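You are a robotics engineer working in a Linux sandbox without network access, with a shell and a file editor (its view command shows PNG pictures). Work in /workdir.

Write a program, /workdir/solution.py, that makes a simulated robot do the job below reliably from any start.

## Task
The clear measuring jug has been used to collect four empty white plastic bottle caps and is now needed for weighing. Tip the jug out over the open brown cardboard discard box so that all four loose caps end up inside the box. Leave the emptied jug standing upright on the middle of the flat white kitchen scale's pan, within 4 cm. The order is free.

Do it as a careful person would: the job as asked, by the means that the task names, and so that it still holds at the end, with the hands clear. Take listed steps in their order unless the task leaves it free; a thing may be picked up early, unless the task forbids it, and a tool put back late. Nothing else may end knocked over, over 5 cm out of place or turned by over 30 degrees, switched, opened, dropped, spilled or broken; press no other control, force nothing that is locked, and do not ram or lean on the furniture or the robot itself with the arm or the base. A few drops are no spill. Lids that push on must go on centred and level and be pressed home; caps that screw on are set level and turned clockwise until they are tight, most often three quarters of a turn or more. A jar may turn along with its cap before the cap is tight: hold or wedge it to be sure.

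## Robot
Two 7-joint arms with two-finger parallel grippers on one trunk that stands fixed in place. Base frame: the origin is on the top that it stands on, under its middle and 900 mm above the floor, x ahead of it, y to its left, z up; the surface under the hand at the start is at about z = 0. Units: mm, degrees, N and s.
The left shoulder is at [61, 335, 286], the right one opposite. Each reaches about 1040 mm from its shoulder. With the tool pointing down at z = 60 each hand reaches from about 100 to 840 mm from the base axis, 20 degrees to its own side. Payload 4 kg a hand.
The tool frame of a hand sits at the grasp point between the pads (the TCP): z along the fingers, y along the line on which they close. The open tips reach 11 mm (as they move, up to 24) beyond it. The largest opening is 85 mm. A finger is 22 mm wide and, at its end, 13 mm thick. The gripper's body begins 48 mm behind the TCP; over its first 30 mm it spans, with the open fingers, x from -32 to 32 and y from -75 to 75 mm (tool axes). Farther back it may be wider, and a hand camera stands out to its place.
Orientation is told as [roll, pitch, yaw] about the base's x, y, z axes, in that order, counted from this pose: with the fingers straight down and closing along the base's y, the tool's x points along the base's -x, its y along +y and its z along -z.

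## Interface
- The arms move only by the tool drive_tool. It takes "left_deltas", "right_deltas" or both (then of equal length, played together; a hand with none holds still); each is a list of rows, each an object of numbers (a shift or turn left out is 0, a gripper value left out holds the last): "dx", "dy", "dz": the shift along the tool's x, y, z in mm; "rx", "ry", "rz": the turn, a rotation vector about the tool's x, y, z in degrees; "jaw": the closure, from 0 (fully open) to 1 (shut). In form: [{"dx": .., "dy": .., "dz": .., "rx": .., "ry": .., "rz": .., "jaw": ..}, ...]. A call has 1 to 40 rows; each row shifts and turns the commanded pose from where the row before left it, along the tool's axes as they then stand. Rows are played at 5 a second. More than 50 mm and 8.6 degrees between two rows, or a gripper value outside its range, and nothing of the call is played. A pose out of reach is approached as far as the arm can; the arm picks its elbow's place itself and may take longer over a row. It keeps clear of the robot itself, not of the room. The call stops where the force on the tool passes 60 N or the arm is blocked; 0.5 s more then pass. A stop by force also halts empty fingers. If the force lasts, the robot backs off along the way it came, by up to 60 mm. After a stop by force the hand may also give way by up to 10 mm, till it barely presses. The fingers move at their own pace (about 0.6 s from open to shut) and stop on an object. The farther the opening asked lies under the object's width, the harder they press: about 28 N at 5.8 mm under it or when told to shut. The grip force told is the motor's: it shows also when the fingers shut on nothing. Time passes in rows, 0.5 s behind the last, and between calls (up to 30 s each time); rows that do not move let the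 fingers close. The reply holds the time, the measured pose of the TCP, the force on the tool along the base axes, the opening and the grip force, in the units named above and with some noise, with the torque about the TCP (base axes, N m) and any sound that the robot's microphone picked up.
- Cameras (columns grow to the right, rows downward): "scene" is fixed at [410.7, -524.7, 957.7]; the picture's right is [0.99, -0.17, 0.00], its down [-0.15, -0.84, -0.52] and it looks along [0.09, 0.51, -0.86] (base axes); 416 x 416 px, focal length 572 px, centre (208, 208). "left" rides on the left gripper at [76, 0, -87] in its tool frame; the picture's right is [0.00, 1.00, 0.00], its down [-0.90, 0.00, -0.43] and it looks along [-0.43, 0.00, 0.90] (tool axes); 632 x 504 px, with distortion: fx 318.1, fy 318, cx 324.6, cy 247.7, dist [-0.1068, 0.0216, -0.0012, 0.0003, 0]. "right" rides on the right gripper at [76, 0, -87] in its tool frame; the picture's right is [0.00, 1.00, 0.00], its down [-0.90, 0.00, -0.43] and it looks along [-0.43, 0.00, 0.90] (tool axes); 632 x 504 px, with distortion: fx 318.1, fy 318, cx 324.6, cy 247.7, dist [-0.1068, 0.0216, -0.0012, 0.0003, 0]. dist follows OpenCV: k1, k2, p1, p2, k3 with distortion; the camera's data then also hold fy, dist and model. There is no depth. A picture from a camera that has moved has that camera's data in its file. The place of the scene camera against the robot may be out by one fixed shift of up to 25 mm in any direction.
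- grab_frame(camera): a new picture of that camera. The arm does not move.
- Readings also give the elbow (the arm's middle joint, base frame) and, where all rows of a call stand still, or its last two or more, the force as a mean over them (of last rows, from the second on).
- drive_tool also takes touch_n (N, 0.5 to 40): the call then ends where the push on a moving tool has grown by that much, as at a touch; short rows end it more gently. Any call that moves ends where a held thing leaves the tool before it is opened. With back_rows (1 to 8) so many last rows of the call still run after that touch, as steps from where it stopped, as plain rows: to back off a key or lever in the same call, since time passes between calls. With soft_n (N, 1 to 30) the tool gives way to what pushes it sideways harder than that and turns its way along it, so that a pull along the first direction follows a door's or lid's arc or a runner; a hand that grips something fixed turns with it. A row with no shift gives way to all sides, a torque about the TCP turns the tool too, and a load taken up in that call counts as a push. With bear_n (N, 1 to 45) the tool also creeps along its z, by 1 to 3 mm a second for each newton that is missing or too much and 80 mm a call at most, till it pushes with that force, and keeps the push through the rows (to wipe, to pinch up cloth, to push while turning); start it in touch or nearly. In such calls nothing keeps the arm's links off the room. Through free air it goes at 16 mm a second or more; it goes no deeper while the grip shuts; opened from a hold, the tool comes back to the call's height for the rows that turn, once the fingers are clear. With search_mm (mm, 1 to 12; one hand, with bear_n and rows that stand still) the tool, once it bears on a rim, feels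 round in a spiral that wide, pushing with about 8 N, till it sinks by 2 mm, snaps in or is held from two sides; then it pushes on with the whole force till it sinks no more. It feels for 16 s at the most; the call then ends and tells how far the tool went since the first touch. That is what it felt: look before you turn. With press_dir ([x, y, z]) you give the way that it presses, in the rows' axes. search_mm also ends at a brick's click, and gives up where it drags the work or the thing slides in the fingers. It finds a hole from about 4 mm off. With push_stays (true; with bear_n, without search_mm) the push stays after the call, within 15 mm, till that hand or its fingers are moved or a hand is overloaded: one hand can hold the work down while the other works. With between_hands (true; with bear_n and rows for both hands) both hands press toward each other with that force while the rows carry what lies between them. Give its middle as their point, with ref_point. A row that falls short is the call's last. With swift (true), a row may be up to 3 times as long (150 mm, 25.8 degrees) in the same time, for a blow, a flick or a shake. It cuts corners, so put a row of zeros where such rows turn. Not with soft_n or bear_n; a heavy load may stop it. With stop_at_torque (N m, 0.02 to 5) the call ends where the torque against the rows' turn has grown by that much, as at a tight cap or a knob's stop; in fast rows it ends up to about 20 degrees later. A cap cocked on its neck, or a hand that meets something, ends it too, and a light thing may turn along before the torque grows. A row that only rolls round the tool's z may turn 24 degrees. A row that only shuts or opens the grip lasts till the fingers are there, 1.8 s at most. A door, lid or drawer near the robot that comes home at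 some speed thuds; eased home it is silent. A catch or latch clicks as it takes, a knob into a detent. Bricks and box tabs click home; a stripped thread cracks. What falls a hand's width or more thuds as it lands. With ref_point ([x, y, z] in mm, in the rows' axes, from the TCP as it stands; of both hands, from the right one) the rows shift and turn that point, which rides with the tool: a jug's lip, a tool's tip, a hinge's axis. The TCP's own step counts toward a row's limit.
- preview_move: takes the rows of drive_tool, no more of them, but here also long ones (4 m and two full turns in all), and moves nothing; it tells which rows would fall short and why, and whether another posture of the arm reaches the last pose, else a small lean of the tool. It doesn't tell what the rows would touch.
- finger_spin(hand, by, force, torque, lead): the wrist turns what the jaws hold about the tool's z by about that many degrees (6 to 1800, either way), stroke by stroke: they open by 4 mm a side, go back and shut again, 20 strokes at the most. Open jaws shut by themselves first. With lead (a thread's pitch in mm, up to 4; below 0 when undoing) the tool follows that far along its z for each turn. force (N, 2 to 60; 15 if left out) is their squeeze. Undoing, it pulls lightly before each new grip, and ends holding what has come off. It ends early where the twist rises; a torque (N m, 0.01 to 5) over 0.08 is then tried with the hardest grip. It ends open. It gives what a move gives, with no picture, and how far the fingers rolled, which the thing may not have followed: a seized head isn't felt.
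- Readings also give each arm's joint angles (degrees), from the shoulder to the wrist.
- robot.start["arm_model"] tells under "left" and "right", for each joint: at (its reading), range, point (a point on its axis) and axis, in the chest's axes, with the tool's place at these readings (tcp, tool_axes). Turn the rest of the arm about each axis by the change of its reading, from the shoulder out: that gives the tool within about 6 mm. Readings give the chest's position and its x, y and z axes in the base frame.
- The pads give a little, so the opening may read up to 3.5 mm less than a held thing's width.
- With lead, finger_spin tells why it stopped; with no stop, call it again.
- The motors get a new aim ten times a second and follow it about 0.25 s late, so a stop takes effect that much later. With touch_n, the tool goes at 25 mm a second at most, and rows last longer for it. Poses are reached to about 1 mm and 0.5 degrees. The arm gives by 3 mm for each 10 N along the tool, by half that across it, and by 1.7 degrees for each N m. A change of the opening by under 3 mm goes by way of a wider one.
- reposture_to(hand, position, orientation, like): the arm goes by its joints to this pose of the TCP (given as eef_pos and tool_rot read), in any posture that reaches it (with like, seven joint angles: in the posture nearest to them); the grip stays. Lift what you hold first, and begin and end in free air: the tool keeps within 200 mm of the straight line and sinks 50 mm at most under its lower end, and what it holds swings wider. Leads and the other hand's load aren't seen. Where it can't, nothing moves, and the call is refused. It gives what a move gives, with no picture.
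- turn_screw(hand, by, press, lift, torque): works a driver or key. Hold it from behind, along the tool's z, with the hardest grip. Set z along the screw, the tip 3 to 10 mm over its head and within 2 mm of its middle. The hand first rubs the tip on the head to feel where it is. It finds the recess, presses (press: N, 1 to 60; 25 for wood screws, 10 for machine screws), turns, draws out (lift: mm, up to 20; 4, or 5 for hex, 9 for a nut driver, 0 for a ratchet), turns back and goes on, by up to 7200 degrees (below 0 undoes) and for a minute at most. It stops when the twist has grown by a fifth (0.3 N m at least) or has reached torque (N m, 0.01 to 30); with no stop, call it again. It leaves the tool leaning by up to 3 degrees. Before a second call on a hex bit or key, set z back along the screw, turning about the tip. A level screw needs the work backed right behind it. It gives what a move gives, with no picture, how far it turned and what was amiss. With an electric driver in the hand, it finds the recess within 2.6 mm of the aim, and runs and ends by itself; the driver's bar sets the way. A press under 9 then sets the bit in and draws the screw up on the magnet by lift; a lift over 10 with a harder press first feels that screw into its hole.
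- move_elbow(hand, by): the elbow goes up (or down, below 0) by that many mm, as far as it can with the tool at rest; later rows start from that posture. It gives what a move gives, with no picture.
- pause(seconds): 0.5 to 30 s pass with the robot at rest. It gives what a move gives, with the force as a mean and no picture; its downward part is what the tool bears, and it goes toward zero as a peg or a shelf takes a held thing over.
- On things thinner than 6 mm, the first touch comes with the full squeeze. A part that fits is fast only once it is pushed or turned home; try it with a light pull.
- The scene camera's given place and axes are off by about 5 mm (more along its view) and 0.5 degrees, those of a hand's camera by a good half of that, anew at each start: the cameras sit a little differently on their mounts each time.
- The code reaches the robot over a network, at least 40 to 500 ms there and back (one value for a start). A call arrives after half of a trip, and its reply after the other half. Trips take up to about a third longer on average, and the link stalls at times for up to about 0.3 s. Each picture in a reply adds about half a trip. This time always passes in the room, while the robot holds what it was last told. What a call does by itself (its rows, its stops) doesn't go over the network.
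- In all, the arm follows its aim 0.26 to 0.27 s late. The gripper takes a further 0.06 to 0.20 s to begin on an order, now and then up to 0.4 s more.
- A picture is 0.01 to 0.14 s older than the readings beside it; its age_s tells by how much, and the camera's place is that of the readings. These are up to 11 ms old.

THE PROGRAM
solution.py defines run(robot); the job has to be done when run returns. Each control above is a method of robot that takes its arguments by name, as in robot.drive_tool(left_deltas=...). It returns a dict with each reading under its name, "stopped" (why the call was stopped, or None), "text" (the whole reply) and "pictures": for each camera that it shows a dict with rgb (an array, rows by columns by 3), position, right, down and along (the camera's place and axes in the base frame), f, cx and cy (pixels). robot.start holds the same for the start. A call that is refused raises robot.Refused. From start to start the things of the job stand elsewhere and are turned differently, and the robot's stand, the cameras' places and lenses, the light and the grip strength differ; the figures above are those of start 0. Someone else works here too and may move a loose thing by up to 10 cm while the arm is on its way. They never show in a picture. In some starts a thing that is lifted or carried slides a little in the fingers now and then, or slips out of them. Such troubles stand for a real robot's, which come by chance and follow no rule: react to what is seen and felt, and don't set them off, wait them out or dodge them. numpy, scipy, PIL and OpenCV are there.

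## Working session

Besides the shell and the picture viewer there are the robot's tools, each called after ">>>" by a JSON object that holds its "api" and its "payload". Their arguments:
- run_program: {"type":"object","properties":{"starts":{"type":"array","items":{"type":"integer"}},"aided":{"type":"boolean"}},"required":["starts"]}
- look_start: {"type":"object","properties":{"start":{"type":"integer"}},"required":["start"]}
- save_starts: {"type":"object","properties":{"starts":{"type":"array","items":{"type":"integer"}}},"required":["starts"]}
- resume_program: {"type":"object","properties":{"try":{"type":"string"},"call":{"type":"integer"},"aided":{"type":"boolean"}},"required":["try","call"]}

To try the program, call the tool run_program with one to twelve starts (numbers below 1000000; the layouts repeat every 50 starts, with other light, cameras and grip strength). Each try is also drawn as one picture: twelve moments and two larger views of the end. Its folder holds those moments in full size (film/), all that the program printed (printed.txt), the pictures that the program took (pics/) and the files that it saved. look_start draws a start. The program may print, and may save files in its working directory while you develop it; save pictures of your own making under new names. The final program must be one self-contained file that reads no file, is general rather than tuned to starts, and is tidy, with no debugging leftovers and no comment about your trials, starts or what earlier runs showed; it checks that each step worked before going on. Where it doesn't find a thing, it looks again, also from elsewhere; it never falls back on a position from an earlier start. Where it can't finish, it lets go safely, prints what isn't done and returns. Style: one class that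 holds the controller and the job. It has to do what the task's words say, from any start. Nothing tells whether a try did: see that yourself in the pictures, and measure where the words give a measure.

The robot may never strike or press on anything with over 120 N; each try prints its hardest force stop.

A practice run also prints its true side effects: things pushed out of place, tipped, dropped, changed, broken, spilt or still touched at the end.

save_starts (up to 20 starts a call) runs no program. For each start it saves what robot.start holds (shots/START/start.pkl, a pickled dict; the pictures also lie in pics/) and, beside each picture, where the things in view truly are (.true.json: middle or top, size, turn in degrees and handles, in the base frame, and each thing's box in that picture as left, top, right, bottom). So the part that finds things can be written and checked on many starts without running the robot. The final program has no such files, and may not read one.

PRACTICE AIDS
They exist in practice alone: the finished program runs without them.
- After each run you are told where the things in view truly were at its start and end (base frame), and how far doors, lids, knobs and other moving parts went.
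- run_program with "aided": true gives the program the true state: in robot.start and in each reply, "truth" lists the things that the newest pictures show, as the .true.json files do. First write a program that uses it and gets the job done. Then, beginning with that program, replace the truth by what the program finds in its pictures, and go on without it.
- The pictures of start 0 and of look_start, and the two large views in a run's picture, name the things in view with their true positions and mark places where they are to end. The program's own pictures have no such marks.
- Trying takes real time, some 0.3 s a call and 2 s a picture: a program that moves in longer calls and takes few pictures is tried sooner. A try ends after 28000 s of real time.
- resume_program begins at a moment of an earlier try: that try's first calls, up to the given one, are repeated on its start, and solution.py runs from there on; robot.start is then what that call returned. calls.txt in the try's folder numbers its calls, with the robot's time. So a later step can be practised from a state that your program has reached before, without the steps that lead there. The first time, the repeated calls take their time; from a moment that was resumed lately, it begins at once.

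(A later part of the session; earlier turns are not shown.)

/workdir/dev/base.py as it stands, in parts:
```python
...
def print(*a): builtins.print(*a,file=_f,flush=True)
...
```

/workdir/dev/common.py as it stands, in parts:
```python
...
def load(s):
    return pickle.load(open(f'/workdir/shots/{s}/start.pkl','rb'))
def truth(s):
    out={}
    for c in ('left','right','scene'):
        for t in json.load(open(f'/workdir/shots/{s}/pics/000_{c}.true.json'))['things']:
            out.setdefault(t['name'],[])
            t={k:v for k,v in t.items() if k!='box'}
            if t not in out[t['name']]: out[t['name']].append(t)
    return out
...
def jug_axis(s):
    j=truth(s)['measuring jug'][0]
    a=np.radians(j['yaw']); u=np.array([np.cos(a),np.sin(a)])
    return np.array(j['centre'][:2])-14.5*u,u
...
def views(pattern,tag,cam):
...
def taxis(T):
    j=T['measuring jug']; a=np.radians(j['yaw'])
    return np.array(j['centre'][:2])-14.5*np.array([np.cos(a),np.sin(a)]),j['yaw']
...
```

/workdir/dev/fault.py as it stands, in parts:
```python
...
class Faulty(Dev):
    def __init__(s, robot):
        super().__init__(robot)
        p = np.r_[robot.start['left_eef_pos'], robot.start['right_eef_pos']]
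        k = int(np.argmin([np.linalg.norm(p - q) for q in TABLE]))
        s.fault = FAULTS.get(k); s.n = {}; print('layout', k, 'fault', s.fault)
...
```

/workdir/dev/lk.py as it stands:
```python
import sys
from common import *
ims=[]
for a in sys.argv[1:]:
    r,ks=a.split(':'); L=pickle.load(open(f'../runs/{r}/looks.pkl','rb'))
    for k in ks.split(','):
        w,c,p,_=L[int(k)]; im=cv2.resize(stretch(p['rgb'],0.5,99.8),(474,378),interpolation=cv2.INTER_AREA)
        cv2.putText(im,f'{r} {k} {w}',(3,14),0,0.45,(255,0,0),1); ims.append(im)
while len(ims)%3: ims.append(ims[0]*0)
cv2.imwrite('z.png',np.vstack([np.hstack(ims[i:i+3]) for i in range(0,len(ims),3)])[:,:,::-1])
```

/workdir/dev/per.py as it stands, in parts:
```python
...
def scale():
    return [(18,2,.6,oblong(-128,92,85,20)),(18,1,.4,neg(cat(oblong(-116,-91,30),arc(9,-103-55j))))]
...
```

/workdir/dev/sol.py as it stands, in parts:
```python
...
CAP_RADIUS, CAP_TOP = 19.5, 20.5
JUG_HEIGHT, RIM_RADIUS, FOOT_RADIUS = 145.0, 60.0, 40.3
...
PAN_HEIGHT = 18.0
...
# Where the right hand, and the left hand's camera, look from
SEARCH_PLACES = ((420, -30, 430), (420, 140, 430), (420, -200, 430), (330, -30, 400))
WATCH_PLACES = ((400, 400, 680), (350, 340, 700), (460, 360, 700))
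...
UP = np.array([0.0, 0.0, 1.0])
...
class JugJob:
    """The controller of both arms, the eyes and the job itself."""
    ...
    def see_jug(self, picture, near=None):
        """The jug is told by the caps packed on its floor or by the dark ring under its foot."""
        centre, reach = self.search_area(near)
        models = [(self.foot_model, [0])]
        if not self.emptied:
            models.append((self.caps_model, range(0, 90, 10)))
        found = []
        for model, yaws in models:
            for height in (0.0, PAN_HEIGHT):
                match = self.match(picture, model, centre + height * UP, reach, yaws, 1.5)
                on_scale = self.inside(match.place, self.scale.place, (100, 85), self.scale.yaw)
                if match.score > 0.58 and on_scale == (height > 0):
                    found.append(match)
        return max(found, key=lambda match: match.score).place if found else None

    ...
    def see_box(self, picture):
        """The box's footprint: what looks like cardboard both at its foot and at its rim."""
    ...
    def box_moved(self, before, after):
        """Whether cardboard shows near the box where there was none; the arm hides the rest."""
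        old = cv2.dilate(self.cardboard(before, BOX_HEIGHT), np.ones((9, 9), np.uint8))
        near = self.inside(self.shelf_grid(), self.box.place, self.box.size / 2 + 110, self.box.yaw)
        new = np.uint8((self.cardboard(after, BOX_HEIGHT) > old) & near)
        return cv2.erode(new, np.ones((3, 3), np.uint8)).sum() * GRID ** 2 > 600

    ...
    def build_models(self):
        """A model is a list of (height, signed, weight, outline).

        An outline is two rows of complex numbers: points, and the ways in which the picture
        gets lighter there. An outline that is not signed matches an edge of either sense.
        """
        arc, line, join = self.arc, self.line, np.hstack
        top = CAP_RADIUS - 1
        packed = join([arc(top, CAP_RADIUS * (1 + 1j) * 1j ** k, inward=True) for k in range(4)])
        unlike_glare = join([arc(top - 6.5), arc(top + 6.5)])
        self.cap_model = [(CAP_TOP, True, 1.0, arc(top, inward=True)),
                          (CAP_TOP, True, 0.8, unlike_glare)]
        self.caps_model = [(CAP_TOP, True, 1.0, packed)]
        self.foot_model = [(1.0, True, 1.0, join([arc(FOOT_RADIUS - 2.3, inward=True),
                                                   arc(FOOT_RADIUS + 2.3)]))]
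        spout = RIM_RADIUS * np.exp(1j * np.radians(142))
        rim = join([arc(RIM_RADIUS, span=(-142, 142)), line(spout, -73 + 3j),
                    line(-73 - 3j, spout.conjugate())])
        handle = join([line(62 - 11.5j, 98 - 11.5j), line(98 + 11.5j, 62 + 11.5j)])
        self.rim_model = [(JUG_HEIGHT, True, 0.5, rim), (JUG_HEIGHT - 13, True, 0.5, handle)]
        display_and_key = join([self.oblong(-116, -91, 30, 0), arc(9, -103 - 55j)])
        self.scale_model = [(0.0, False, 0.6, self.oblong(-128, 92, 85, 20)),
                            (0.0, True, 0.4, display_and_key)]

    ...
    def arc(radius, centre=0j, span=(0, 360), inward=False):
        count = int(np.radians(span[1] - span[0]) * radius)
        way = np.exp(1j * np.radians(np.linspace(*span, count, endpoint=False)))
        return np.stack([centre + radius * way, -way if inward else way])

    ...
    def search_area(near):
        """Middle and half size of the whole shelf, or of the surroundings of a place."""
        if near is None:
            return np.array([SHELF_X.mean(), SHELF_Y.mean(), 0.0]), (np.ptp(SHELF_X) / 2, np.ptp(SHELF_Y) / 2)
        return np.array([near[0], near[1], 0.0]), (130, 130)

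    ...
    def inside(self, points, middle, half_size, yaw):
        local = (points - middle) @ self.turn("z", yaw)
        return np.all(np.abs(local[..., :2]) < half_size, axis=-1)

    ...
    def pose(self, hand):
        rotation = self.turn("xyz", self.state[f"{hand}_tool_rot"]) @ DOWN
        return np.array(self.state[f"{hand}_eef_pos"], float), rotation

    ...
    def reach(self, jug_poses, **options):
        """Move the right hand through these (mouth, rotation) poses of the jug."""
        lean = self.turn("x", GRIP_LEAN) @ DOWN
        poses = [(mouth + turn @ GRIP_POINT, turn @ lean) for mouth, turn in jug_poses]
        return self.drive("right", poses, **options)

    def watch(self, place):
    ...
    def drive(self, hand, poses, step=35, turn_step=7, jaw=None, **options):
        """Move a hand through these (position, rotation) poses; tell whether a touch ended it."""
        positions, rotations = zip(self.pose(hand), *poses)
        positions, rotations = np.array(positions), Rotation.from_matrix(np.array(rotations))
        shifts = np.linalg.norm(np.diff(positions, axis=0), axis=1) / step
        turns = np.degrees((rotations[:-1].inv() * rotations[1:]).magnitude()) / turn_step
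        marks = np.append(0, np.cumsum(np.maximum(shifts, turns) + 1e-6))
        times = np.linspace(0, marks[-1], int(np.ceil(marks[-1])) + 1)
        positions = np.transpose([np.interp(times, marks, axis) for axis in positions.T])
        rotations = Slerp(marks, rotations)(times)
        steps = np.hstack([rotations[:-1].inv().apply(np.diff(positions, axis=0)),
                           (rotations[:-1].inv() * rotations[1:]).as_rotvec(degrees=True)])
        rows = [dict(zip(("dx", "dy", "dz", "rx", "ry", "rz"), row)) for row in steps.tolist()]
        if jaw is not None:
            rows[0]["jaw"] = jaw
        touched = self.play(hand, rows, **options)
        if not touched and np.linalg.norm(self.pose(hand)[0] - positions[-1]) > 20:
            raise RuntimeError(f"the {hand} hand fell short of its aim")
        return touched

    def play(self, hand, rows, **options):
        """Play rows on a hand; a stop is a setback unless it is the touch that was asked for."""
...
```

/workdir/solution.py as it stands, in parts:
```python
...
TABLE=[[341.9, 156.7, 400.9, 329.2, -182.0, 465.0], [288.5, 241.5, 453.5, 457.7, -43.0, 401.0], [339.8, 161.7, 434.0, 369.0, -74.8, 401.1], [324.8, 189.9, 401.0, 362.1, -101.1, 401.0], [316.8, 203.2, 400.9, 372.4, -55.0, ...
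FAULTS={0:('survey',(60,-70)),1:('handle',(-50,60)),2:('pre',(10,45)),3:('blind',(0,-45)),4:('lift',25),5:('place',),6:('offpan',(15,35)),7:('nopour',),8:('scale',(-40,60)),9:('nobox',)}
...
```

```bash
cd /workdir/dev; python - <<'E'
s=open('sol.py').read()
def rep(a,b):
    global s
    assert s.count(a)==1,(s.count(a),a)
    s=s.replace(a,b)
rep("(420, 140, 430), (420, -200, 430)","(400, 70, 400), (420, -200, 430)")
a=s.index('        """The jug is told by the caps packed'); b=s.index('        return max(found')
s=s[:a]+'''        """The jug is told by the caps on its floor and the dark ring that shows under its foot."""
        centre, reach = self.search_area(near)
        found = []
        for height in (0.0, PAN_HEIGHT):
            match = self.match(picture, self.jug_model, centre + height * UP, reach,
                               range(0, 90, 10), 1.5)
            on_scale = self.inside(match.place, self.scale.place, (100, 85), self.scale.yaw)
            in_box = self.inside(match.place, self.box.place, self.box.size / 2, self.box.yaw)
            if match.score > 0.72 and on_scale == (height > 0) and not in_box:
                found.append(match)
'''+s[b:]
a=s.index('        packed = join('); b=s.index('        spout = RIM')
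s=s[:a]+'''        unlike_glare = join([arc(top - 6.5), arc(top + 6.5)])
        self.cap_model = [(CAP_TOP, True, 1.0, arc(top, inward=True)),
                          (CAP_TOP, True, 0.8, unlike_glare)]
        caps = join([arc(top, CAP_RADIUS * (1 + 1j) * 1j ** k, inward=True) for k in range(4)])
        foot = join([arc(FOOT_RADIUS - 2.3, inward=True), arc(FOOT_RADIUS + 2.3)])
        self.jug_model = [(CAP_TOP, True, 1.0, caps), (1.0, True, 1.0, foot)]
'''+s[b:]
rep('''        return self.drive("right", poses, **options)
''','''        touched = self.drive("right", poses, **options)
        if not touched and np.linalg.norm(self.pose("right")[0] - poses[-1][0]) > 20:
            raise RuntimeError("the right hand fell short of its aim")
        return touched
''')
rep('''        touched = self.play(hand, rows, **options)
        if not touched and np.linalg.norm(self.pose(hand)[0] - positions[-1]) > 20:
            raise RuntimeError(f"the {hand} hand fell short of its aim")
        return touched
''','''        return self.play(hand, rows, **options)
''')
open('sol.py','w').write(s)
E
cat > t24.py <<'E'
import numpy as np,sys
from sol import *
from common import views,taxis
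from multiprocessing import Pool
j=JugJob.__new__(JugJob); j.build_models()
def one(a):
    tag,(d,p,T)=a
    ax,_=taxis(T); z=T['measuring jug']['centre'][2]-73
    centre,reach=j.search_area(None if 'survey' in tag else np.r_[ax,0]+[20,20,0])
    m=j.match(p,j.jug_model,centre+(18 if z>9 else 0)*UP,reach,range(0,90,10),1.5)
    return tag,d,round(m.score,2),round(float(np.linalg.norm(m.place[:2]-ax)),1)
if __name__=='__main__':
    C=[(t,v) for t in ('survey','esurvey','eh0','eh1','eh2','eh3','epre','edown') for v in views('007',t,'right')]
    with Pool(2) as P: R=P.map(one,C)
    for t in dict.fromkeys(r[0] for r in R):
        print(t,sorted(r[2] for r in R if r[0]==t)[:4],sorted(r[3] for r in R if r[0]==t)[-4:])
E
python t24.py
```

```text
survey [0.8, 0.91, 0.93, 0.98] [5.4, 6.8, 7.8, 7.9]
esurvey [0.93, 0.94, 0.95, 0.96] [5.3, 6.9, 8.1, 8.5]
eh0 [0.96, 1.0, 1.0, 1.02] [4.7, 5.7, 6.8, 8.2]
eh1 [0.98, 1.01, 1.03, 1.03] [4.1, 5.7, 7.4, 7.8]
eh2 [1.01, 1.01, 1.01, 1.02] [4.3, 5.7, 7.4, 7.8]
eh3 [0.97, 1.01, 1.01, 1.02] [4.1, 6.0, 6.8, 8.2]
epre [0.93, 0.93, 0.95, 0.96] [4.1, 4.7, 7.4, 7.8]
edown [0.7, 0.87, 0.88, 0.88] [4.1, 4.7, 6.1, 7.8]
```

```bash
cd /workdir/dev; python - <<'E'
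s=open('sol.py').read()
def rep(a,b):
    global s
    assert s.count(a)==1,(s.count(a),a)
    s=s.replace(a,b)
rep("""        centre, reach = self.search_area(near)
        found = []
""","""        centre, reach = self.search_area(near)
        least = 0.72 if near is None else 0.62
        found = []
""")
rep("match.score > 0.72 and on_scale","match.score > least and on_scale")
open('sol.py','w').write(s)
s=open('fault.py').read()
a=s.index("        p = np.r_"); b=s.index("    def hit")
s=s[:a]+'''        s.fault = None; s.n = {}; s.k = None
    def find_box(s):
        b = super().find_box()
        if s.k is None:
            s.k = min(FAULTS, key=lambda k: np.linalg.norm(b.place[:2] - TABLE[k]))
            s.fault = FAULTS[s.k]; print('layout', s.k, 'fault', s.fault)
        return b
'''+s[b:]
open('fault.py','w').write(s)
E
cat > mkf.py <<'E'
import sys
from common import truth
T=[[float(x) for x in truth(s)['delivery carton'][0]['centre'][:2]] for s in range(40)]
open('../solution.py','w').write(open('sol.py').read()+open('tail.py').read()+f'\nTABLE={T}\nFAULTS={sys.argv[1]}\n'+open('fault.py').read())
print({k:T[k] for k in eval(sys.argv[1])})
E
python mkf.py "{1:('handle',(-50,60)),2:('pre',(10,45)),3:('blind',(0,-45)),4:('lift',25),5:('nopour',),7:('scale',(-40,60)),8:('nobox',),9:('carry',)}"
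```

```text
{1: [428.0, 297.0], 2: [462.0, 248.0], 3: [432.0, 299.0], 4: [512.0, 298.0], 5: [442.0, 242.0], 7: [408.0, 238.0], 8: [417.0, 287.0], 9: [536.0, 209.0]}
```

>>> {"api": "run_program", "payload": {"starts": [201,202,203,204,205,207,208,209]}}

```text
start 201: the program ran to its end; ended at 78 s after 40 calls; force stops 0; side effects: none; picture: runs/014_start201/film.png
truly, at the start (base frame, mm): measuring jug middle [436.0, 70.0, 73.0], turned -168.0 degrees; delivery carton middle [428.0, 297.0, 75.0], turned -178.0 degrees; kitchen scale pan top [448.0, -205.0, 18.0], turned -90.0 degrees; bottle cap middle [465.0, 96.0, 12.0], turned -77.0 degrees; bottle cap middle [473.0, 58.0, 12.0], turned -80.0 degrees; bottle cap middle [427.0, 88.0, 12.0], turned -80.0 degrees; bottle cap middle [435.0, 50.0, 12.0], turned -77.0 degrees; bottle cap middle [444.0, -353.0, 190.0], turned -93.0 degrees; bottle cap middle [515.0, -347.0, 190.0], turned -90.0 degrees; bottle cap middle [445.0, 475.0, 196.0], turned -80.0 degrees; bottle cap middle [588.0, -356.0, 190.0], turned -88.0 degrees; bottle cap middle [442.0, -452.0, 190.0], turned -92.0 degrees; kitchen scale middle [430.0, -205.0, 9.0], turned -90.0 degrees; green tea bottle middle [444.0, -353.0, 97.0], turned -93.0 degrees; bottle cap middle [524.0, 478.0, 196.0], turned -110.0 degrees; kitchen scale tare button middle [344.0, -260.0, 19.0], slid to -0.0 (shut 0.0, open 2.0)
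truly, at the end (base frame, mm): measuring jug middle [461.0, -202.0, 91.0], turned 6.0 degrees; delivery carton middle [428.0, 297.0, 75.0], turned -178.0 degrees; kitchen scale pan top [448.0, -205.0, 18.0], turned -90.0 degrees; bottle cap middle [366.0, 288.0, 14.0], turned 85.0 degrees; bottle cap middle [440.0, 256.0, 14.0], turned -132.0 degrees; bottle cap middle [437.0, 355.0, 14.0], turned -117.0 degrees; bottle cap middle [454.0, 305.0, 14.0], turned 99.0 degrees; bottle cap middle [444.0, -353.0, 190.0], turned -93.0 degrees; bottle cap middle [515.0, -347.0, 190.0], turned -90.0 degrees; bottle cap middle [588.0, -356.0, 190.0], turned -88.0 degrees; kitchen scale middle [430.0, -205.0, 9.0], turned -90.0 degrees; green tea bottle middle [444.0, -353.0, 97.0], turned -93.0 degrees; green tea bottle middle [515.0, -347.0, 97.0], turned -90.0 degrees; kitchen scale tare button middle [344.0, -260.0, 19.0], slid to -0.0 (shut 0.0, open 2.0); green tea bottle middle [588.0, -356.0, 97.0], turned -88.0 degrees; green tea bottle middle [442.0, -452.0, 97.0], turned -92.0 degrees
truly, parts that move: kitchen scale tare button slides from 0 (shut) to 2 (open) mm: -0 at the start, -0 to -0 on the way, -0 at the end; green power key slides from 0 (shut) to 4 (open) mm: -0 at the start, -0 to -0 on the way, -0 at the end; clear ticket flap turns from 0 (shut) to 105 (open) degrees: -0 at the start, -0 to -0 on the way, -0 at the end
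layout 3 fault ('blind', (0, -45))
Done: the four caps are in the box and the empty jug stands on the scale.

start 202: the program ran to its end; ended at 92 s after 52 calls; force stops 0; side effects: none; picture: runs/014_start202/film.png
truly, at the start (base frame, mm): measuring jug middle [364.0, 13.0, 73.0], turned 3.0 degrees; delivery carton middle [462.0, 248.0, 75.0], turned -90.0 degrees; kitchen scale pan top [448.0, -205.0, 18.0], turned -90.0 degrees; bottle cap middle [331.0, -9.0, 12.0], turned 94.0 degrees; bottle cap middle [329.0, 31.0, 12.0], turned 91.0 degrees; bottle cap middle [370.0, -7.0, 12.0], turned 91.0 degrees; bottle cap middle [368.0, 32.0, 12.0], turned 94.0 degrees; bottle cap middle [444.0, -353.0, 190.0], turned -93.0 degrees; bottle cap middle [515.0, -347.0, 190.0], turned -90.0 degrees; bottle cap middle [445.0, 475.0, 196.0], turned -80.0 degrees; bottle cap middle [588.0, -356.0, 190.0], turned -88.0 degrees; bottle cap middle [524.0, 478.0, 196.0], turned -110.0 degrees; bottle cap middle [442.0, -452.0, 190.0], turned -92.0 degrees
truly, at the end (base frame, mm): measuring jug middle [437.0, -207.0, 91.0], turned -177.0 degrees; delivery carton middle [462.0, 248.0, 75.0], turned -90.0 degrees; kitchen scale pan top [448.0, -205.0, 18.0], turned -90.0 degrees; bottle cap middle [490.0, 160.0, 14.0], turned 88.0 degrees; bottle cap middle [428.0, 221.0, 14.0], turned -92.0 degrees; bottle cap middle [423.0, 156.0, 14.0], turned -95.0 degrees; bottle cap middle [466.0, 211.0, 22.0], turned 120.0 degrees; bottle cap middle [444.0, -353.0, 190.0], turned -93.0 degrees; bottle cap middle [515.0, -347.0, 190.0], turned -90.0 degrees; bottle cap middle [588.0, -356.0, 190.0], turned -88.0 degrees; green tea bottle middle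 [444.0, -353.0, 97.0], turned -93.0 degrees; kitchen scale middle [430.0, -205.0, 9.0], turned -90.0 degrees; green tea bottle middle [515.0, -347.0, 97.0], turned -90.0 degrees; kitchen scale tare button middle [344.0, -260.0, 19.0], slid to -0.0 (shut 0.0, open 2.0); green tea bottle middle [588.0, -356.0, 97.0], turned -88.0 degrees; green power key middle [345.0, 646.0, 320.0], slid to -0.0 (shut 0.0, open 4.0)
truly, parts that move: green power key slides from 0 (shut) to 4 (open) mm: -0 at the start, -0 to -0 on the way, -0 at the end; clear ticket flap turns from 0 (shut) to 105 (open) degrees: -0 at the start, -0 to -0 on the way, -0 at the end; kitchen scale tare button slides from 0 (shut) to 2 (open) mm: -0 at the start, -0 to -0 on the way, -0 at the end
layout 2 fault ('pre', (10, 45))
Setback: the jug is not where it was expected
Done: the four caps are in the box and the empty jug stands on the scale.

start 203: the program ran to its end; ended at 70 s after 40 calls; force stops 0; side effects: none; picture: runs/014_start203/film.png
truly, at the start (base frame, mm): measuring jug middle [370.0, 7.0, 73.0], turned 3.0 degrees; delivery carton middle [432.0, 299.0, 75.0], turned -88.0 degrees; kitchen scale pan top [398.0, -155.0, 18.0], turned -90.0 degrees; bottle cap middle [337.0, -15.0, 12.0], turned 94.0 degrees; bottle cap middle [335.0, 25.0, 12.0], turned 91.0 degrees; bottle cap middle [376.0, -13.0, 12.0], turned 91.0 degrees; bottle cap middle [374.0, 26.0, 12.0], turned 94.0 degrees; bottle cap middle [465.0, -297.0, 190.0], turned -90.0 degrees; bottle cap middle [394.0, -303.0, 190.0], turned -93.0 degrees; bottle cap middle [538.0, -306.0, 190.0], turned -88.0 degrees; green tea bottle middle [465.0, -297.0, 97.0], turned -90.0 degrees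; bottle cap middle [465.0, -404.0, 190.0], turned -89.0 degrees; bottle cap middle [392.0, -402.0, 190.0], turned -92.0 degrees; green tea bottle middle [394.0, -303.0, 97.0], turned -93.0 degrees; bottle cap middle [539.0, -405.0, 190.0], turned -91.0 degrees; green tea bottle middle [538.0, -306.0, 97.0], turned -88.0 degrees
truly, at the end (base frame, mm): measuring jug middle [385.0, -174.0, 91.0], turned -174.0 degrees; delivery carton middle [432.0, 299.0, 75.0], turned -88.0 degrees; kitchen scale pan top [398.0, -172.0, 18.0], turned -85.0 degrees; bottle cap middle [378.0, 198.0, 14.0], turned -68.0 degrees; bottle cap middle [499.0, 194.0, 25.0], turned -8.0 degrees; bottle cap middle [426.0, 258.0, 14.0], turned -107.0 degrees; bottle cap middle [484.0, 301.0, 14.0], turned 52.0 degrees; bottle cap middle [394.0, -303.0, 190.0], turned -93.0 degrees; bottle cap middle [465.0, -298.0, 190.0], turned -90.0 degrees; bottle cap middle [538.0, -306.0, 190.0], turned -88.0 degrees; green tea bottle middle [394.0, -303.0, 97.0], turned -93.0 degrees; green tea bottle middle [465.0, -298.0, 97.0], turned -90.0 degrees; kitchen scale middle [380.0, -173.0, 9.0], turned -85.0 degrees; bottle cap middle [392.0, -402.0, 190.0], turned -92.0 degrees; green tea bottle middle [538.0, -306.0, 97.0], turned -88.0 degrees; kitchen scale tare button middle [298.0, -235.0, 19.0], slid to -0.0 (shut 0.0, open 2.0)
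truly, parts that move: kitchen scale tare button slides from 0 (shut) to 2 (open) mm: -0 at the start, -0 to -0 on the way, -0 at the end; clear ticket flap turns from 0 (shut) to 105 (open) degrees: -0 at the start, -0 to -0 on the way, -0 at the end
layout 3 fault ('blind', (0, -45))
Done: the four caps are in the box and the empty jug stands on the scale.

start 204: the program ran to its end; ended at 102 s after 57 calls; force stops 0; side effects: none; picture: runs/014_start204/film.png
truly, at the start (base frame, mm): measuring jug middle [508.0, 69.0, 73.0], turned -178.0 degrees; delivery carton middle [512.0, 298.0, 75.0], turned -90.0 degrees; kitchen scale pan top [498.0, -155.0, 18.0], turned -90.0 degrees; bottle cap middle [541.0, 90.0, 12.0], turned -86.0 degrees; bottle cap middle [543.0, 51.0, 12.0], turned -89.0 degrees; bottle cap middle [502.0, 89.0, 12.0], turned -89.0 degrees; bottle cap middle [504.0, 50.0, 12.0], turned -87.0 degrees; bottle cap middle [494.0, -303.0, 190.0], turned -93.0 degrees; bottle cap middle [565.0, -297.0, 190.0], turned -90.0 degrees; bottle cap middle [638.0, -306.0, 190.0], turned -88.0 degrees; bottle cap middle [492.0, -402.0, 190.0], turned -92.0 degrees; green tea bottle middle [494.0, -303.0, 97.0], turned -93.0 degrees; bottle cap middle [565.0, -404.0, 190.0], turned -89.0 degrees; kitchen scale middle [480.0, -155.0, 9.0], turned -90.0 degrees; green tea bottle middle [565.0, -297.0, 97.0], turned -90.0 degrees
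truly, at the end (base frame, mm): measuring jug middle [513.0, -151.0, 91.0], turned -1.0 degrees; delivery carton middle [512.0, 298.0, 75.0], turned -90.0 degrees; kitchen scale pan top [498.0, -155.0, 18.0], turned -90.0 degrees; bottle cap middle [539.0, 253.0, 14.0], turned 24.0 degrees; bottle cap middle [501.0, 343.0, 14.0], turned -100.0 degrees; bottle cap middle [462.0, 200.0, 14.0], turned 56.0 degrees; bottle cap middle [498.0, 257.0, 14.0], turned 127.0 degrees; bottle cap middle [494.0, -303.0, 190.0], turned -93.0 degrees; bottle cap middle [565.0, -297.0, 190.0], turned -90.0 degrees; bottle cap middle [638.0, -306.0, 190.0], turned -88.0 degrees; kitchen scale middle [480.0, -155.0, 9.0], turned -90.0 degrees; green tea bottle middle [494.0, -303.0, 97.0], turned -93.0 degrees; green tea bottle middle [565.0, -297.0, 97.0], turned -90.0 degrees; kitchen scale tare button middle [394.0, -210.0, 19.0], slid to -0.0 (shut 0.0, open 2.0); green tea bottle middle [638.0, -306.0, 97.0], turned -88.0 degrees; price ticket middle [320.0, -138.0, -25.0], turned -90.0 degrees
truly, parts that move: clear ticket flap turns from 0 (shut) to 105 (open) degrees: -0 at the start, -0 to -0 on the way, -0 at the end; kitchen scale tare button slides from 0 (shut) to 2 (open) mm: -0 at the start, -0 to -0 on the way, -0 at the end
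layout 4 fault ('lift', 25)
Setback: the jug's wall is not between the fingers
Done: the four caps are in the box and the empty jug stands on the scale.

start 205: the program ran to its end; ended at 129 s after 76 calls; force stops 0; side effects: none; picture: runs/014_start205/film.png
truly, at the start (base frame, mm): measuring jug middle [429.0, 0.0, 73.0], turned -12.0 degrees; delivery carton middle [442.0, 242.0, 75.0], turned 86.0 degrees; kitchen scale pan top [448.0, -205.0, 18.0], turned -90.0 degrees; bottle cap middle [392.0, -12.0, 12.0], turned 79.0 degrees; bottle cap middle [400.0, 26.0, 12.0], turned 76.0 degrees; bottle cap middle [430.0, -20.0, 12.0], turned 76.0 degrees; bottle cap middle [438.0, 18.0, 12.0], turned 79.0 degrees; bottle cap middle [444.0, -353.0, 190.0], turned -93.0 degrees; bottle cap middle [515.0, -347.0, 190.0], turned -90.0 degrees; bottle cap middle [445.0, 475.0, 196.0], turned -80.0 degrees; bottle cap middle [588.0, -356.0, 190.0], turned -88.0 degrees; kitchen scale middle [430.0, -205.0, 9.0], turned -90.0 degrees; clear ticket flap middle [233.0, 95.0, -3.0], turned to -0.0 degrees (shut 0.0, open 105.0); kitchen scale tare button middle [344.0, -260.0, 19.0], slid to -0.0 (shut 0.0, open 2.0); green tea bottle middle [444.0, -353.0, 97.0], turned -93.0 degrees; bottle cap middle [524.0, 478.0, 196.0], turned -110.0 degrees
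truly, at the end (base frame, mm): measuring jug middle [436.0, -197.0, 91.0], turned 165.0 degrees; delivery carton middle [442.0, 242.0, 75.0], turned 86.0 degrees; kitchen scale pan top [448.0, -205.0, 18.0], turned -90.0 degrees; bottle cap middle [447.0, 238.0, 14.0], turned 22.0 degrees; bottle cap middle [375.0, 180.0, 14.0], turned 38.0 degrees; bottle cap middle [373.0, 146.0, 25.0], turned 140.0 degrees; bottle cap middle [421.0, 189.0, 14.0], turned -61.0 degrees; bottle cap middle [444.0, -353.0, 190.0], turned -93.0 degrees; bottle cap middle [515.0, -347.0, 190.0], turned -90.0 degrees; bottle cap middle [588.0, -356.0, 190.0], turned -88.0 degrees; kitchen scale middle [430.0, -205.0, 9.0], turned -90.0 degrees; green tea bottle middle [444.0, -353.0, 97.0], turned -93.0 degrees; green tea bottle middle [515.0, -347.0, 97.0], turned -90.0 degrees; kitchen scale tare button middle [344.0, -260.0, 19.0], slid to -0.0 (shut 0.0, open 2.0); green tea bottle middle [588.0, -356.0, 97.0], turned -88.0 degrees; green power key middle [345.0, 646.0, 320.0], slid to -0.0 (shut 0.0, open 4.0)
truly, parts that move: clear ticket flap turns from 0 (shut) to 105 (open) degrees: -0 at the start, -0 to -0 on the way, -0 at the end; kitchen scale tare button slides from 0 (shut) to 2 (open) mm: -0 at the start, -0 to -0 on the way, -0 at the end; green power key slides from 0 (shut) to 4 (open) mm: -0 at the start, -0 to -0 on the way, -0 at the end
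layout 5 fault ('nopour',)
Setback: a cap is still in the jug
Done: the four caps are in the box and the empty jug stands on the scale.

start 207: the program ran to its end; ended at 81 s after 47 calls; force stops 0; side effects: none; picture: runs/014_start207/film.png
truly, at the start (base frame, mm): measuring jug middle [435.0, -15.0, 73.0], turned 180.0 degrees; delivery carton middle [408.0, 238.0, 75.0], turned -118.0 degrees; kitchen scale pan top [448.0, -205.0, 18.0], turned -90.0 degrees; bottle cap middle [469.0, 5.0, 12.0], turned -89.0 degrees; bottle cap middle [469.0, -35.0, 12.0], turned -92.0 degrees; bottle cap middle [430.0, 4.0, 12.0], turned -92.0 degrees; bottle cap middle [430.0, -35.0, 12.0], turned -89.0 degrees; bottle cap middle [444.0, -353.0, 190.0], turned -93.0 degrees; bottle cap middle [515.0, -347.0, 190.0], turned -90.0 degrees; bottle cap middle [445.0, 475.0, 196.0], turned -80.0 degrees; bottle cap middle [588.0, -356.0, 190.0], turned -88.0 degrees; bottle cap middle [442.0, -452.0, 190.0], turned -92.0 degrees; green tea bottle middle [444.0, -353.0, 97.0], turned -93.0 degrees; bottle cap middle [524.0, 478.0, 196.0], turned -110.0 degrees; kitchen scale middle [430.0, -205.0, 9.0], turned -90.0 degrees; kitchen scale tare button middle [344.0, -260.0, 19.0], slid to -0.0 (shut 0.0, open 2.0)
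truly, at the end (base frame, mm): measuring jug middle [465.0, -205.0, 91.0], turned 0.0 degrees; delivery carton middle [408.0, 238.0, 75.0], turned -118.0 degrees; kitchen scale pan top [448.0, -205.0, 18.0], turned -90.0 degrees; bottle cap middle [379.0, 205.0, 14.0], turned -84.0 degrees; bottle cap middle [357.0, 163.0, 14.0], turned 103.0 degrees; bottle cap middle [448.0, 222.0, 14.0], turned 140.0 degrees; bottle cap middle [422.0, 158.0, 14.0], turned 71.0 degrees; bottle cap middle [444.0, -353.0, 190.0], turned -93.0 degrees; bottle cap middle [515.0, -347.0, 190.0], turned -90.0 degrees; bottle cap middle [588.0, -356.0, 190.0], turned -88.0 degrees; kitchen scale middle [430.0, -205.0, 9.0], turned -90.0 degrees; green tea bottle middle [444.0, -353.0, 97.0], turned -93.0 degrees; green tea bottle middle [515.0, -347.0, 97.0], turned -90.0 degrees; kitchen scale tare button middle [344.0, -260.0, 19.0], slid to -0.0 (shut 0.0, open 2.0); bottle cap middle [515.0, -454.0, 190.0], turned -89.0 degrees; green tea bottle middle [588.0, -356.0, 97.0], turned -88.0 degrees
truly, parts that move: kitchen scale tare button slides from 0 (shut) to 2 (open) mm: -0 at the start, -0 to -0 on the way, -0 at the end; green power key slides from 0 (shut) to 4 (open) mm: -0 at the start, -0 to -0 on the way, -0 at the end; clear ticket flap turns from 0 (shut) to 105 (open) degrees: -0 at the start, -0 to -0 on the way, -0 at the end
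layout 7 fault ('scale', (-40, 60))
Setback: the scale has moved
Done: the four caps are in the box and the empty jug stands on the scale.

start 208: the program ran to its end; ended at 79 s after 50 calls; force stops 0; side effects: none; picture: runs/014_start208/film.png
truly, at the start (base frame, mm): measuring jug middle [497.0, -29.0, 73.0], turned 173.0 degrees; delivery carton middle [417.0, 287.0, 75.0], turned -176.0 degrees; kitchen scale pan top [448.0, -205.0, 18.0], turned -90.0 degrees; bottle cap middle [534.0, -14.0, 12.0], turned -96.0 degrees; bottle cap middle [529.0, -53.0, 12.0], turned -99.0 degrees; bottle cap middle [495.0, -9.0, 12.0], turned -99.0 degrees; bottle cap middle [490.0, -48.0, 12.0], turned -96.0 degrees; bottle cap middle [444.0, -353.0, 190.0], turned -93.0 degrees; bottle cap middle [515.0, -347.0, 190.0], turned -90.0 degrees; bottle cap middle [588.0, -356.0, 190.0], turned -88.0 degrees; bottle cap middle [442.0, -452.0, 190.0], turned -92.0 degrees; green tea bottle middle [444.0, -353.0, 97.0], turned -93.0 degrees; kitchen scale middle [430.0, -205.0, 9.0], turned -90.0 degrees; kitchen scale tare button middle [344.0, -260.0, 19.0], slid to -0.0 (shut 0.0, open 2.0); green tea bottle middle [515.0, -347.0, 97.0], turned -90.0 degrees; bottle cap middle [515.0, -454.0, 190.0], turned -89.0 degrees
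truly, at the end (base frame, mm): measuring jug middle [462.0, -206.0, 91.0], turned -10.0 degrees; delivery carton middle [417.0, 287.0, 75.0], turned -176.0 degrees; kitchen scale pan top [448.0, -205.0, 18.0], turned -90.0 degrees; bottle cap middle [449.0, 227.0, 14.0], turned -43.0 degrees; bottle cap middle [379.0, 233.0, 14.0], turned 11.0 degrees; bottle cap middle [341.0, 248.0, 22.0], turned -105.0 degrees; bottle cap middle [358.0, 283.0, 14.0], turned 179.0 degrees; bottle cap middle [444.0, -353.0, 190.0], turned -93.0 degrees; bottle cap middle [515.0, -347.0, 190.0], turned -90.0 degrees; bottle cap middle [588.0, -356.0, 190.0], turned -88.0 degrees; kitchen scale middle [430.0, -205.0, 9.0], turned -90.0 degrees; green tea bottle middle [444.0, -353.0, 97.0], turned -93.0 degrees; green tea bottle middle [515.0, -347.0, 97.0], turned -90.0 degrees; kitchen scale tare button middle [344.0, -260.0, 19.0], slid to -0.0 (shut 0.0, open 2.0); green tea bottle middle [588.0, -356.0, 97.0], turned -88.0 degrees; green tea bottle middle [442.0, -452.0, 97.0], turned -92.0 degrees
truly, parts that move: kitchen scale tare button slides from 0 (shut) to 2 (open) mm: -0 at the start, -0 to -0 on the way, -0 at the end; green power key slides from 0 (shut) to 4 (open) mm: -0 at the start, -0 to -0 on the way, -0 at the end; clear ticket flap turns from 0 (shut) to 105 (open) degrees: -0 at the start, -0 to -0 on the way, -0 at the end
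layout 1 fault ('handle', (-50, 60))
Setback: the jug is not where it was expected
Done: the four caps are in the box and the empty jug stands on the scale.

start 209: the program ran to its end; ended at 176 s after 97 calls; force stops 0; side effects: jug tipped; jug was dropped, not set down; picture: runs/014_start209/film.png
truly, at the start (base frame, mm): measuring jug middle [413.0, -65.0, 73.0], turned 3.0 degrees; delivery carton middle [536.0, 209.0, 75.0], turned 171.0 degrees; kitchen scale pan top [498.0, -255.0, 18.0], turned -90.0 degrees; bottle cap middle [380.0, -87.0, 12.0], turned 94.0 degrees; bottle cap middle [378.0, -47.0, 12.0], turned 91.0 degrees; bottle cap middle [419.0, -85.0, 12.0], turned 91.0 degrees; bottle cap middle [417.0, -46.0, 12.0], turned 94.0 degrees; bottle cap middle [494.0, -403.0, 190.0], turned -93.0 degrees; bottle cap middle [495.0, 425.0, 196.0], turned -80.0 degrees; clear ticket flap middle [283.0, 45.0, -3.0], turned to -0.0 degrees (shut 0.0, open 105.0); bottle cap middle [565.0, -397.0, 190.0], turned -90.0 degrees; price ticket middle [320.0, 27.0, -25.0], turned -90.0 degrees; bottle cap middle [574.0, 428.0, 196.0], turned -110.0 degrees
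truly, at the end (base frame, mm): measuring jug middle [376.0, 104.0, 48.0], turned 160.0 degrees; delivery carton middle [539.0, 240.0, 75.0], turned 162.0 degrees; kitchen scale pan top [498.0, -255.0, 18.0], turned -90.0 degrees; bottle cap middle [395.0, 38.0, 39.0], turned 156.0 degrees; bottle cap middle [382.0, 75.0, 15.0], turned 64.0 degrees; bottle cap middle [361.0, 49.0, 25.0], turned 164.0 degrees; bottle cap middle [394.0, 118.0, 15.0], turned 46.0 degrees; green power key middle [395.0, 596.0, 320.0], slid to -0.0 (shut 0.0, open 4.0); bottle cap middle [495.0, 425.0, 196.0], turned -80.0 degrees; clear ticket flap middle [283.0, 45.0, -3.0], turned to -0.0 degrees (shut 0.0, open 105.0); bottle cap middle [490.0, 512.0, 196.0], turned -95.0 degrees; price ticket middle [320.0, 27.0, -25.0], turned -90.0 degrees; bottle cap middle [574.0, 428.0, 196.0], turned -110.0 degrees
truly, parts that move: clear ticket flap turns from 0 (shut) to 105 (open) degrees: -0 at the start, -0 to -0 on the way, -0 at the end; green power key slides from 0 (shut) to 4 (open) mm: -0 at the start, -0 to -0 on the way, -0 at the end; kitchen scale tare button slides from 0 (shut) to 2 (open) mm: -0 at the start, -0 to -0 on the way, -0 at the end
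layout 9 fault ('carry',)
Setback: the jug's wall is not between the fingers
Setback: no standing jug is in sight
Setback: no standing jug is in sight
Setback: no standing jug is in sight
Setback: no standing jug is in sight
Setback: no standing jug is in sight
Setback: no standing jug is in sight
Setback: no standing jug is in sight
Not done: the caps are not tipped into the box.
Not done: the emptied jug does not stand on the middle of the scale.
```

```bash
cd /workdir/runs; for s in 201 203; do grep -A9 FAULT 014_start$s/trace.txt | cut -c1-230; echo; done; grep -E "scale_model|FAULT" 014_start203/trace.txt
```

```text
FAULT ('blind', (0, -45))
pick_up<work r t 23.2 [451, -31, 115] Fz 0.4 w 51.2 0.0 q [33, 35, -3, 96, -2, 47, 146] el 629
 look 4 right
grip r t 25.1 [451, -31, 116] Fz 0.6 w 3.2 20.7 q [33, 35, -3, 96, -2, 47, 146] el 629
pick_up<work r t 26.4 [452, -30, 145] Fz -1.6 w 3.2 19.8 q [33, 33, -4, 94, -2, 51, 145] el 643
pick_up<work r t 28.1 [450, -30, 306] Fz -2.2 w 3.2 20.0 q [33, 24, -4, 76, -2, 77, 144] el 670
pour<pour r t 34.6 [405, 16, 304] Fz -0.6 w 3.9 20.5 q [59, 28, 22, 72, -7, 85, -44] el 655
pour<pour r t 37.6 [404, 4, 381] Fz -2.3 w 3.3 20.2 q [22, 13, 18, 121, -85, 73, 40] el 695
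 look 5 left
    see_box Box(place=array([430.5, 308.9,   0. ]), size=array([257.6, 188.7]), yaw=1.9525090456008911)

FAULT ('blind', (0, -45))
pick_up<work r t 19.9 [352, -96, 114] Fz 1.5 w 51.2 0.6 q [26, 24, -13, 118, 4, 35, 138] el 669
 look 4 right
grip r t 21.4 [353, -92, 118] Fz 7.5 w 2.9 26.0 q [25, 24, -14, 118, 4, 36, 139] el 669
pick_up<work r t 22.7 [352, -99, 140] Fz -1.4 w 2.9 25.4 q [25, 22, -14, 116, 4, 42, 138] el 678
pick_up<work r t 24.5 [349, -97, 306] Fz -1.6 w 2.9 25.3 q [21, 8, -17, 98, -1, 71, 142] el 702
pour<pour r t 30.8 [406, 18, 306] Fz -0.8 w 2.9 26.1 q [54, 28, 12, 71, -3, 85, -48] el 657
pour<pour r t 33.8 [405, 2, 380] Fz -1.5 w 2.9 25.7 q [13, 13, 8, 121, -84, 70, 40] el 697
 look 5 left
    see_box Box(place=array([431.9, 307.4,   0. ]), size=array([260.6, 182.3]), yaw=92.48955297470093)

    scale_model 0.80 [ 397. -157.   18.] 0.0
FAULT ('blind', (0, -45))
    scale_model 0.77 [ 399. -173.   18.] 4.0
    scale_model 0.57 [ 397. -173.   18.] 4.0
    scale_model 0.72 [ 399. -173.   18.] 4.0
```

View /workdir/runs/014_start203/film.png

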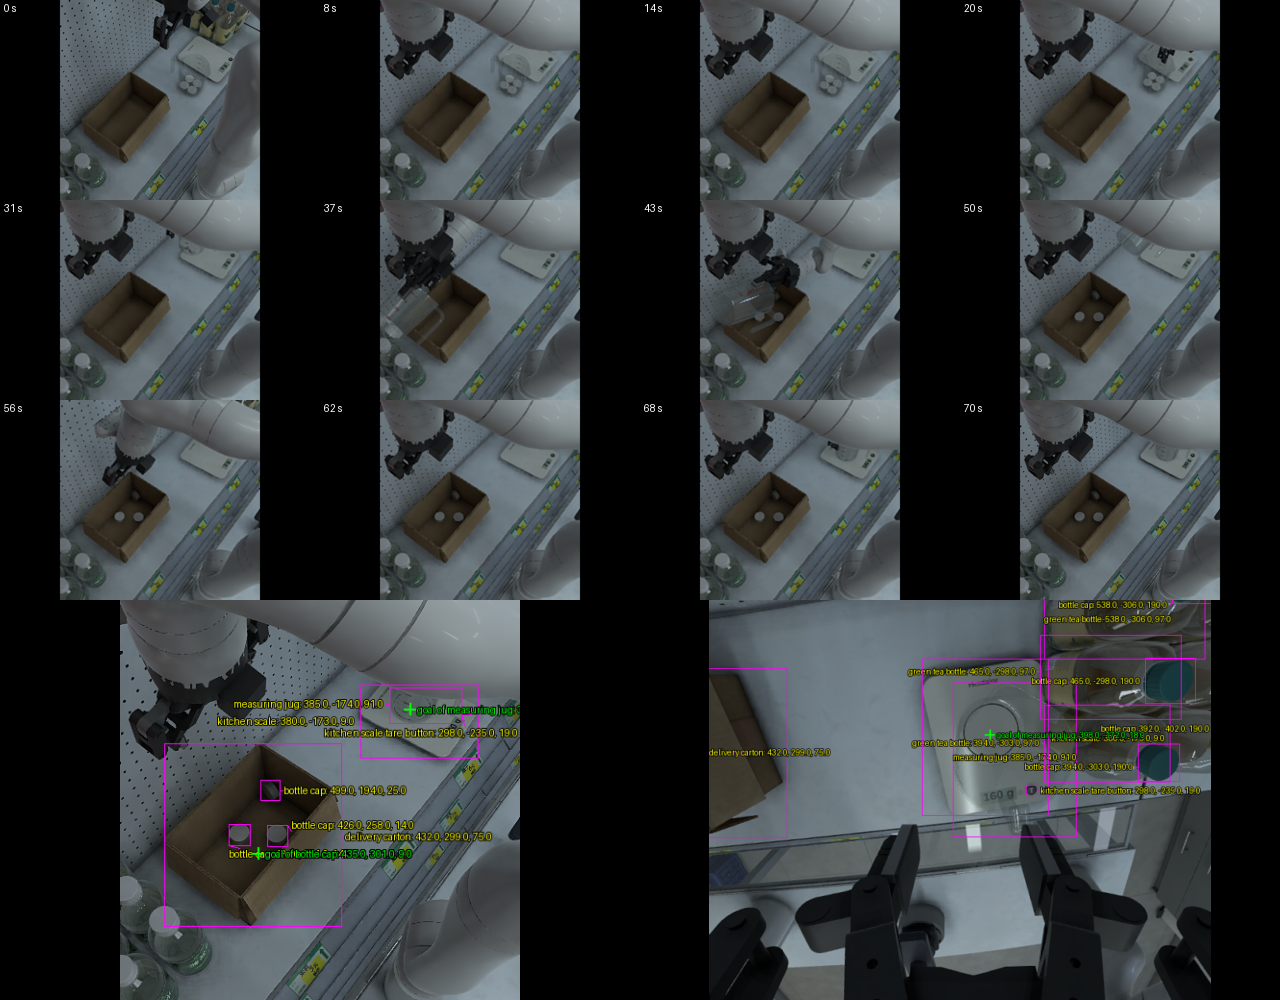

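```bash
cd /workdir/dev; python lk.py 014_start203:2,3,4 014_start201:2,3,4; grep -B14 FAULT ../runs/014_start203/trace.txt | cut -c1-150
```

```text
    scale_model 0.80 [ 397. -157.   18.] 0.0
    jug_model 1.10 [352.    6.5   0. ] 0.0
    jug_model 1.04 [352.   5.  18.] 0.0
find_handle<find_handle r t 12.1 [354, 6, 341] Fz 0.7 w 85.2 0.0 q [38, 20, -16, 77, 6, 84, 126] el 683
 look 2 right
    jug_model 1.11 [353.5   6.5   0. ] 0.0
    jug_model 0.99 [350.5   6.5  18. ] 0.0
    rim_model 0.74 [354.5   4.5   0. ] 5.0
    grip_side -90
pick_up<work r t 13.9 [353, -51, 305] Fz -0.4 w 85.2 0.0 q [28, 13, -16, 93, 0, 72, 136] el 698
pick_up<work r t 15.4 [353, -49, 191] Fz 0.4 w 51.2 0.2 q [30, 20, -14, 107, 2, 51, 135] el 683
 look 3 right
    jug_model 0.98 [352.    6.5   0. ] 0.0
    jug_model 0.93 [347.5   2.   18. ] 0.0
FAULT ('blind', (0, -45))
```

View /workdir/dev/z.png

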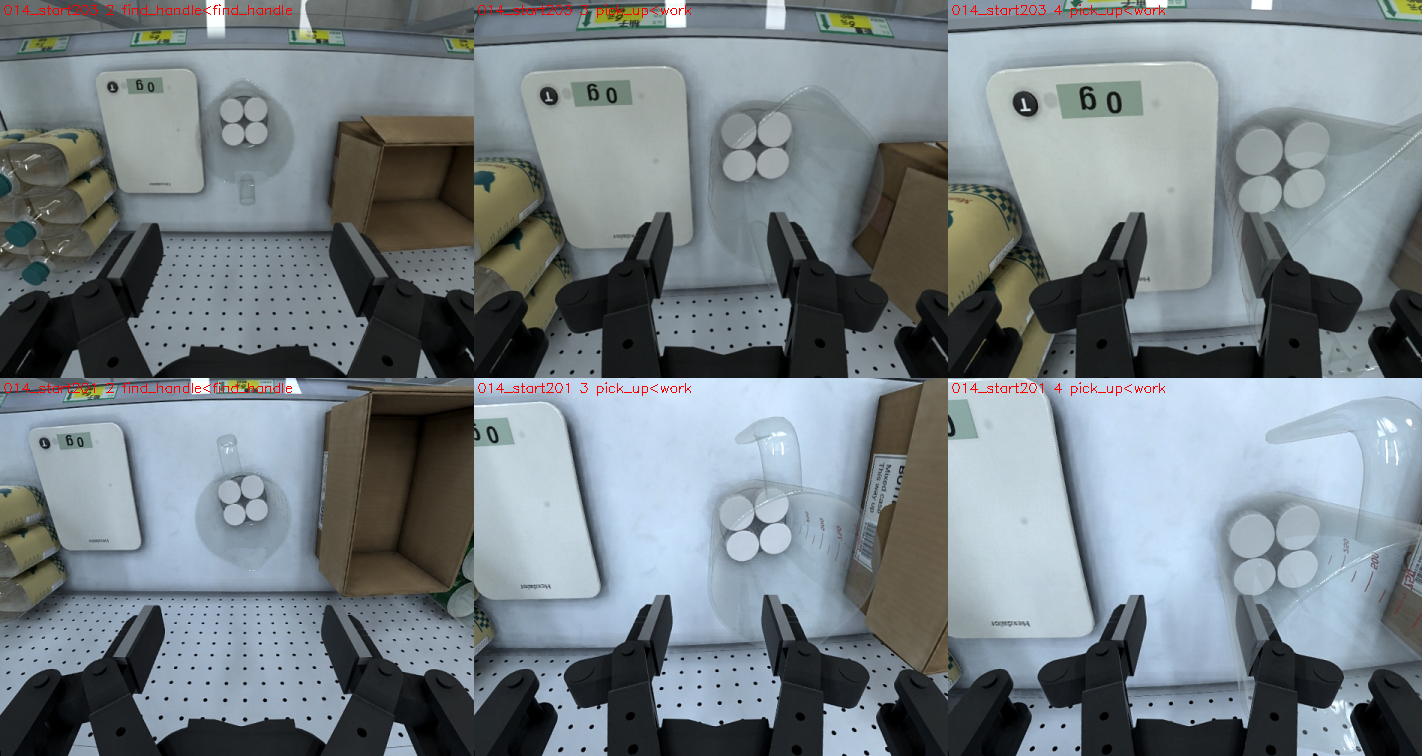

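```bash
cd /workdir/dev
python - <<'E'
import pickle,numpy as np
from sol import *
from common import truth,jug_axis
j=JugJob.__new__(JugJob); j.build_models()
L=pickle.load(open('../runs/014_start209/looks.pkl','rb'))
lf=[p for w,c,p,_ in L if c=='left']
j.box=j.see_box(lf[0]); print(j.box,j.see_box(lf[-1]))
print(j.box_moved(lf[0],lf[-1]),j.box_moved(lf[-2],lf[-1]))
rows=[]
for s in range(40):
    T=truth(s)
    pan=[v for k,v in T.items() if 'pan' in k]
    pan=pan[0][0] if pan else None
    sc=T['kitchen scale'][0]['centre']; wall=sc[0]+18+205
    b=T['delivery carton'][0]; ax,u=jug_axis(s)
    rows.append((s,wall-b['centre'][0],b['yaw'],b['centre'][0],b['centre'][1],wall-ax[0],ax[0],ax[1],b['centre'][1]-sc[1]))
R=np.array(rows); np.set_printoptions(suppress=True,precision=0,linewidth=150)
print(R[np.argsort(R[:,1])][:6]); print(R[np.argsort(R[:,5])][:4]); print(R.min(0),R.max(0))
E
```

```text
Box(place=array([533.18115234, 214.20550537,   0.        ]), size=array([270.39154053, 183.62538147]), yaw=170.88213348388672) Box(place=array([537.91558838, 248.16325378,   0.        ]), size=array([266.90582275, 190.67176819]), yaw=162.34988403320312)
True FalseTraceback (most recent call last):
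  File "<stdin>", line 14, in <module>
KeyError: 'kitchen scale'
```

```bash
cd /workdir/dev; python - <<'E'
import pickle,numpy as np
from common import truth,jug_axis
rows=[]
for s in range(40):
    T=truth(s)
    if not all(k in T for k in ('kitchen scale','delivery carton','measuring jug')): print('skip',s); continue
    sc=T['kitchen scale'][0]['centre']; wall=sc[0]+18+205
    b=T['delivery carton'][0]; ax,u=jug_axis(s)
    rows.append((s,wall-b['centre'][0],b['yaw'],b['centre'][0],b['centre'][1],wall-ax[0],ax[0],ax[1],b['centre'][1]-sc[1]))
R=np.array(rows); np.set_printoptions(suppress=True,precision=0,linewidth=150)
print(R[np.argsort(R[:,1])][:6]); print(R[np.argsort(R[:,5])][:4]); print(R.min(0),R.max(0)); print(R[np.argsort(R[:,3])][:4])
E
```

```text
skip 0
skip 4
skip 9
skip 11
skip 14
skip 18
skip 19
skip 20
skip 24
skip 28
skip 30
skip 33
[[  31.  164.  -80.  489.  306.  157.  496.   53.  461.]
 [  10.  166.   23.  487.  212.  266.  386.  -40.  417.]
 [  23.  169.   62.  484.  241.  204.  450.  -15.  446.]
 [  21.  170. -161.  483.  256.  157.  496.   -1.  461.]
 [   3.  171.  -88.  432.  299.  247.  356.    6.  454.]
 [  34.  176.  -86.  427.  241.  197.  406.   -4.  446.]]
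[[ 29. 191. -90. 412. 298.  79. 524.  59. 453.]
 [ 32. 195. -85. 508. 257. 108. 595.  27. 412.]
 [ 37. 178. -95. 475. 211. 124. 529. -40. 466.]
 [ 27. 191. -90. 462. 198. 126. 527. -48. 453.]]
[   1.  164. -178.  362.  139.   79.  346.  -83.  386.] [ 39. 245. 169. 521. 306. 307. 595.  73. 502.]
[[  13.  241.   12.  362.  214.  144.  459.  -57.  469.]
 [  22.  211.   86.  392.  224.  204.  400.  -15.  429.]
 [   7.  245. -118.  408.  238.  204.  450.  -15.  443.]
 [  29.  191.  -90.  412.  298.   79.  524.   59.  453.]]
```

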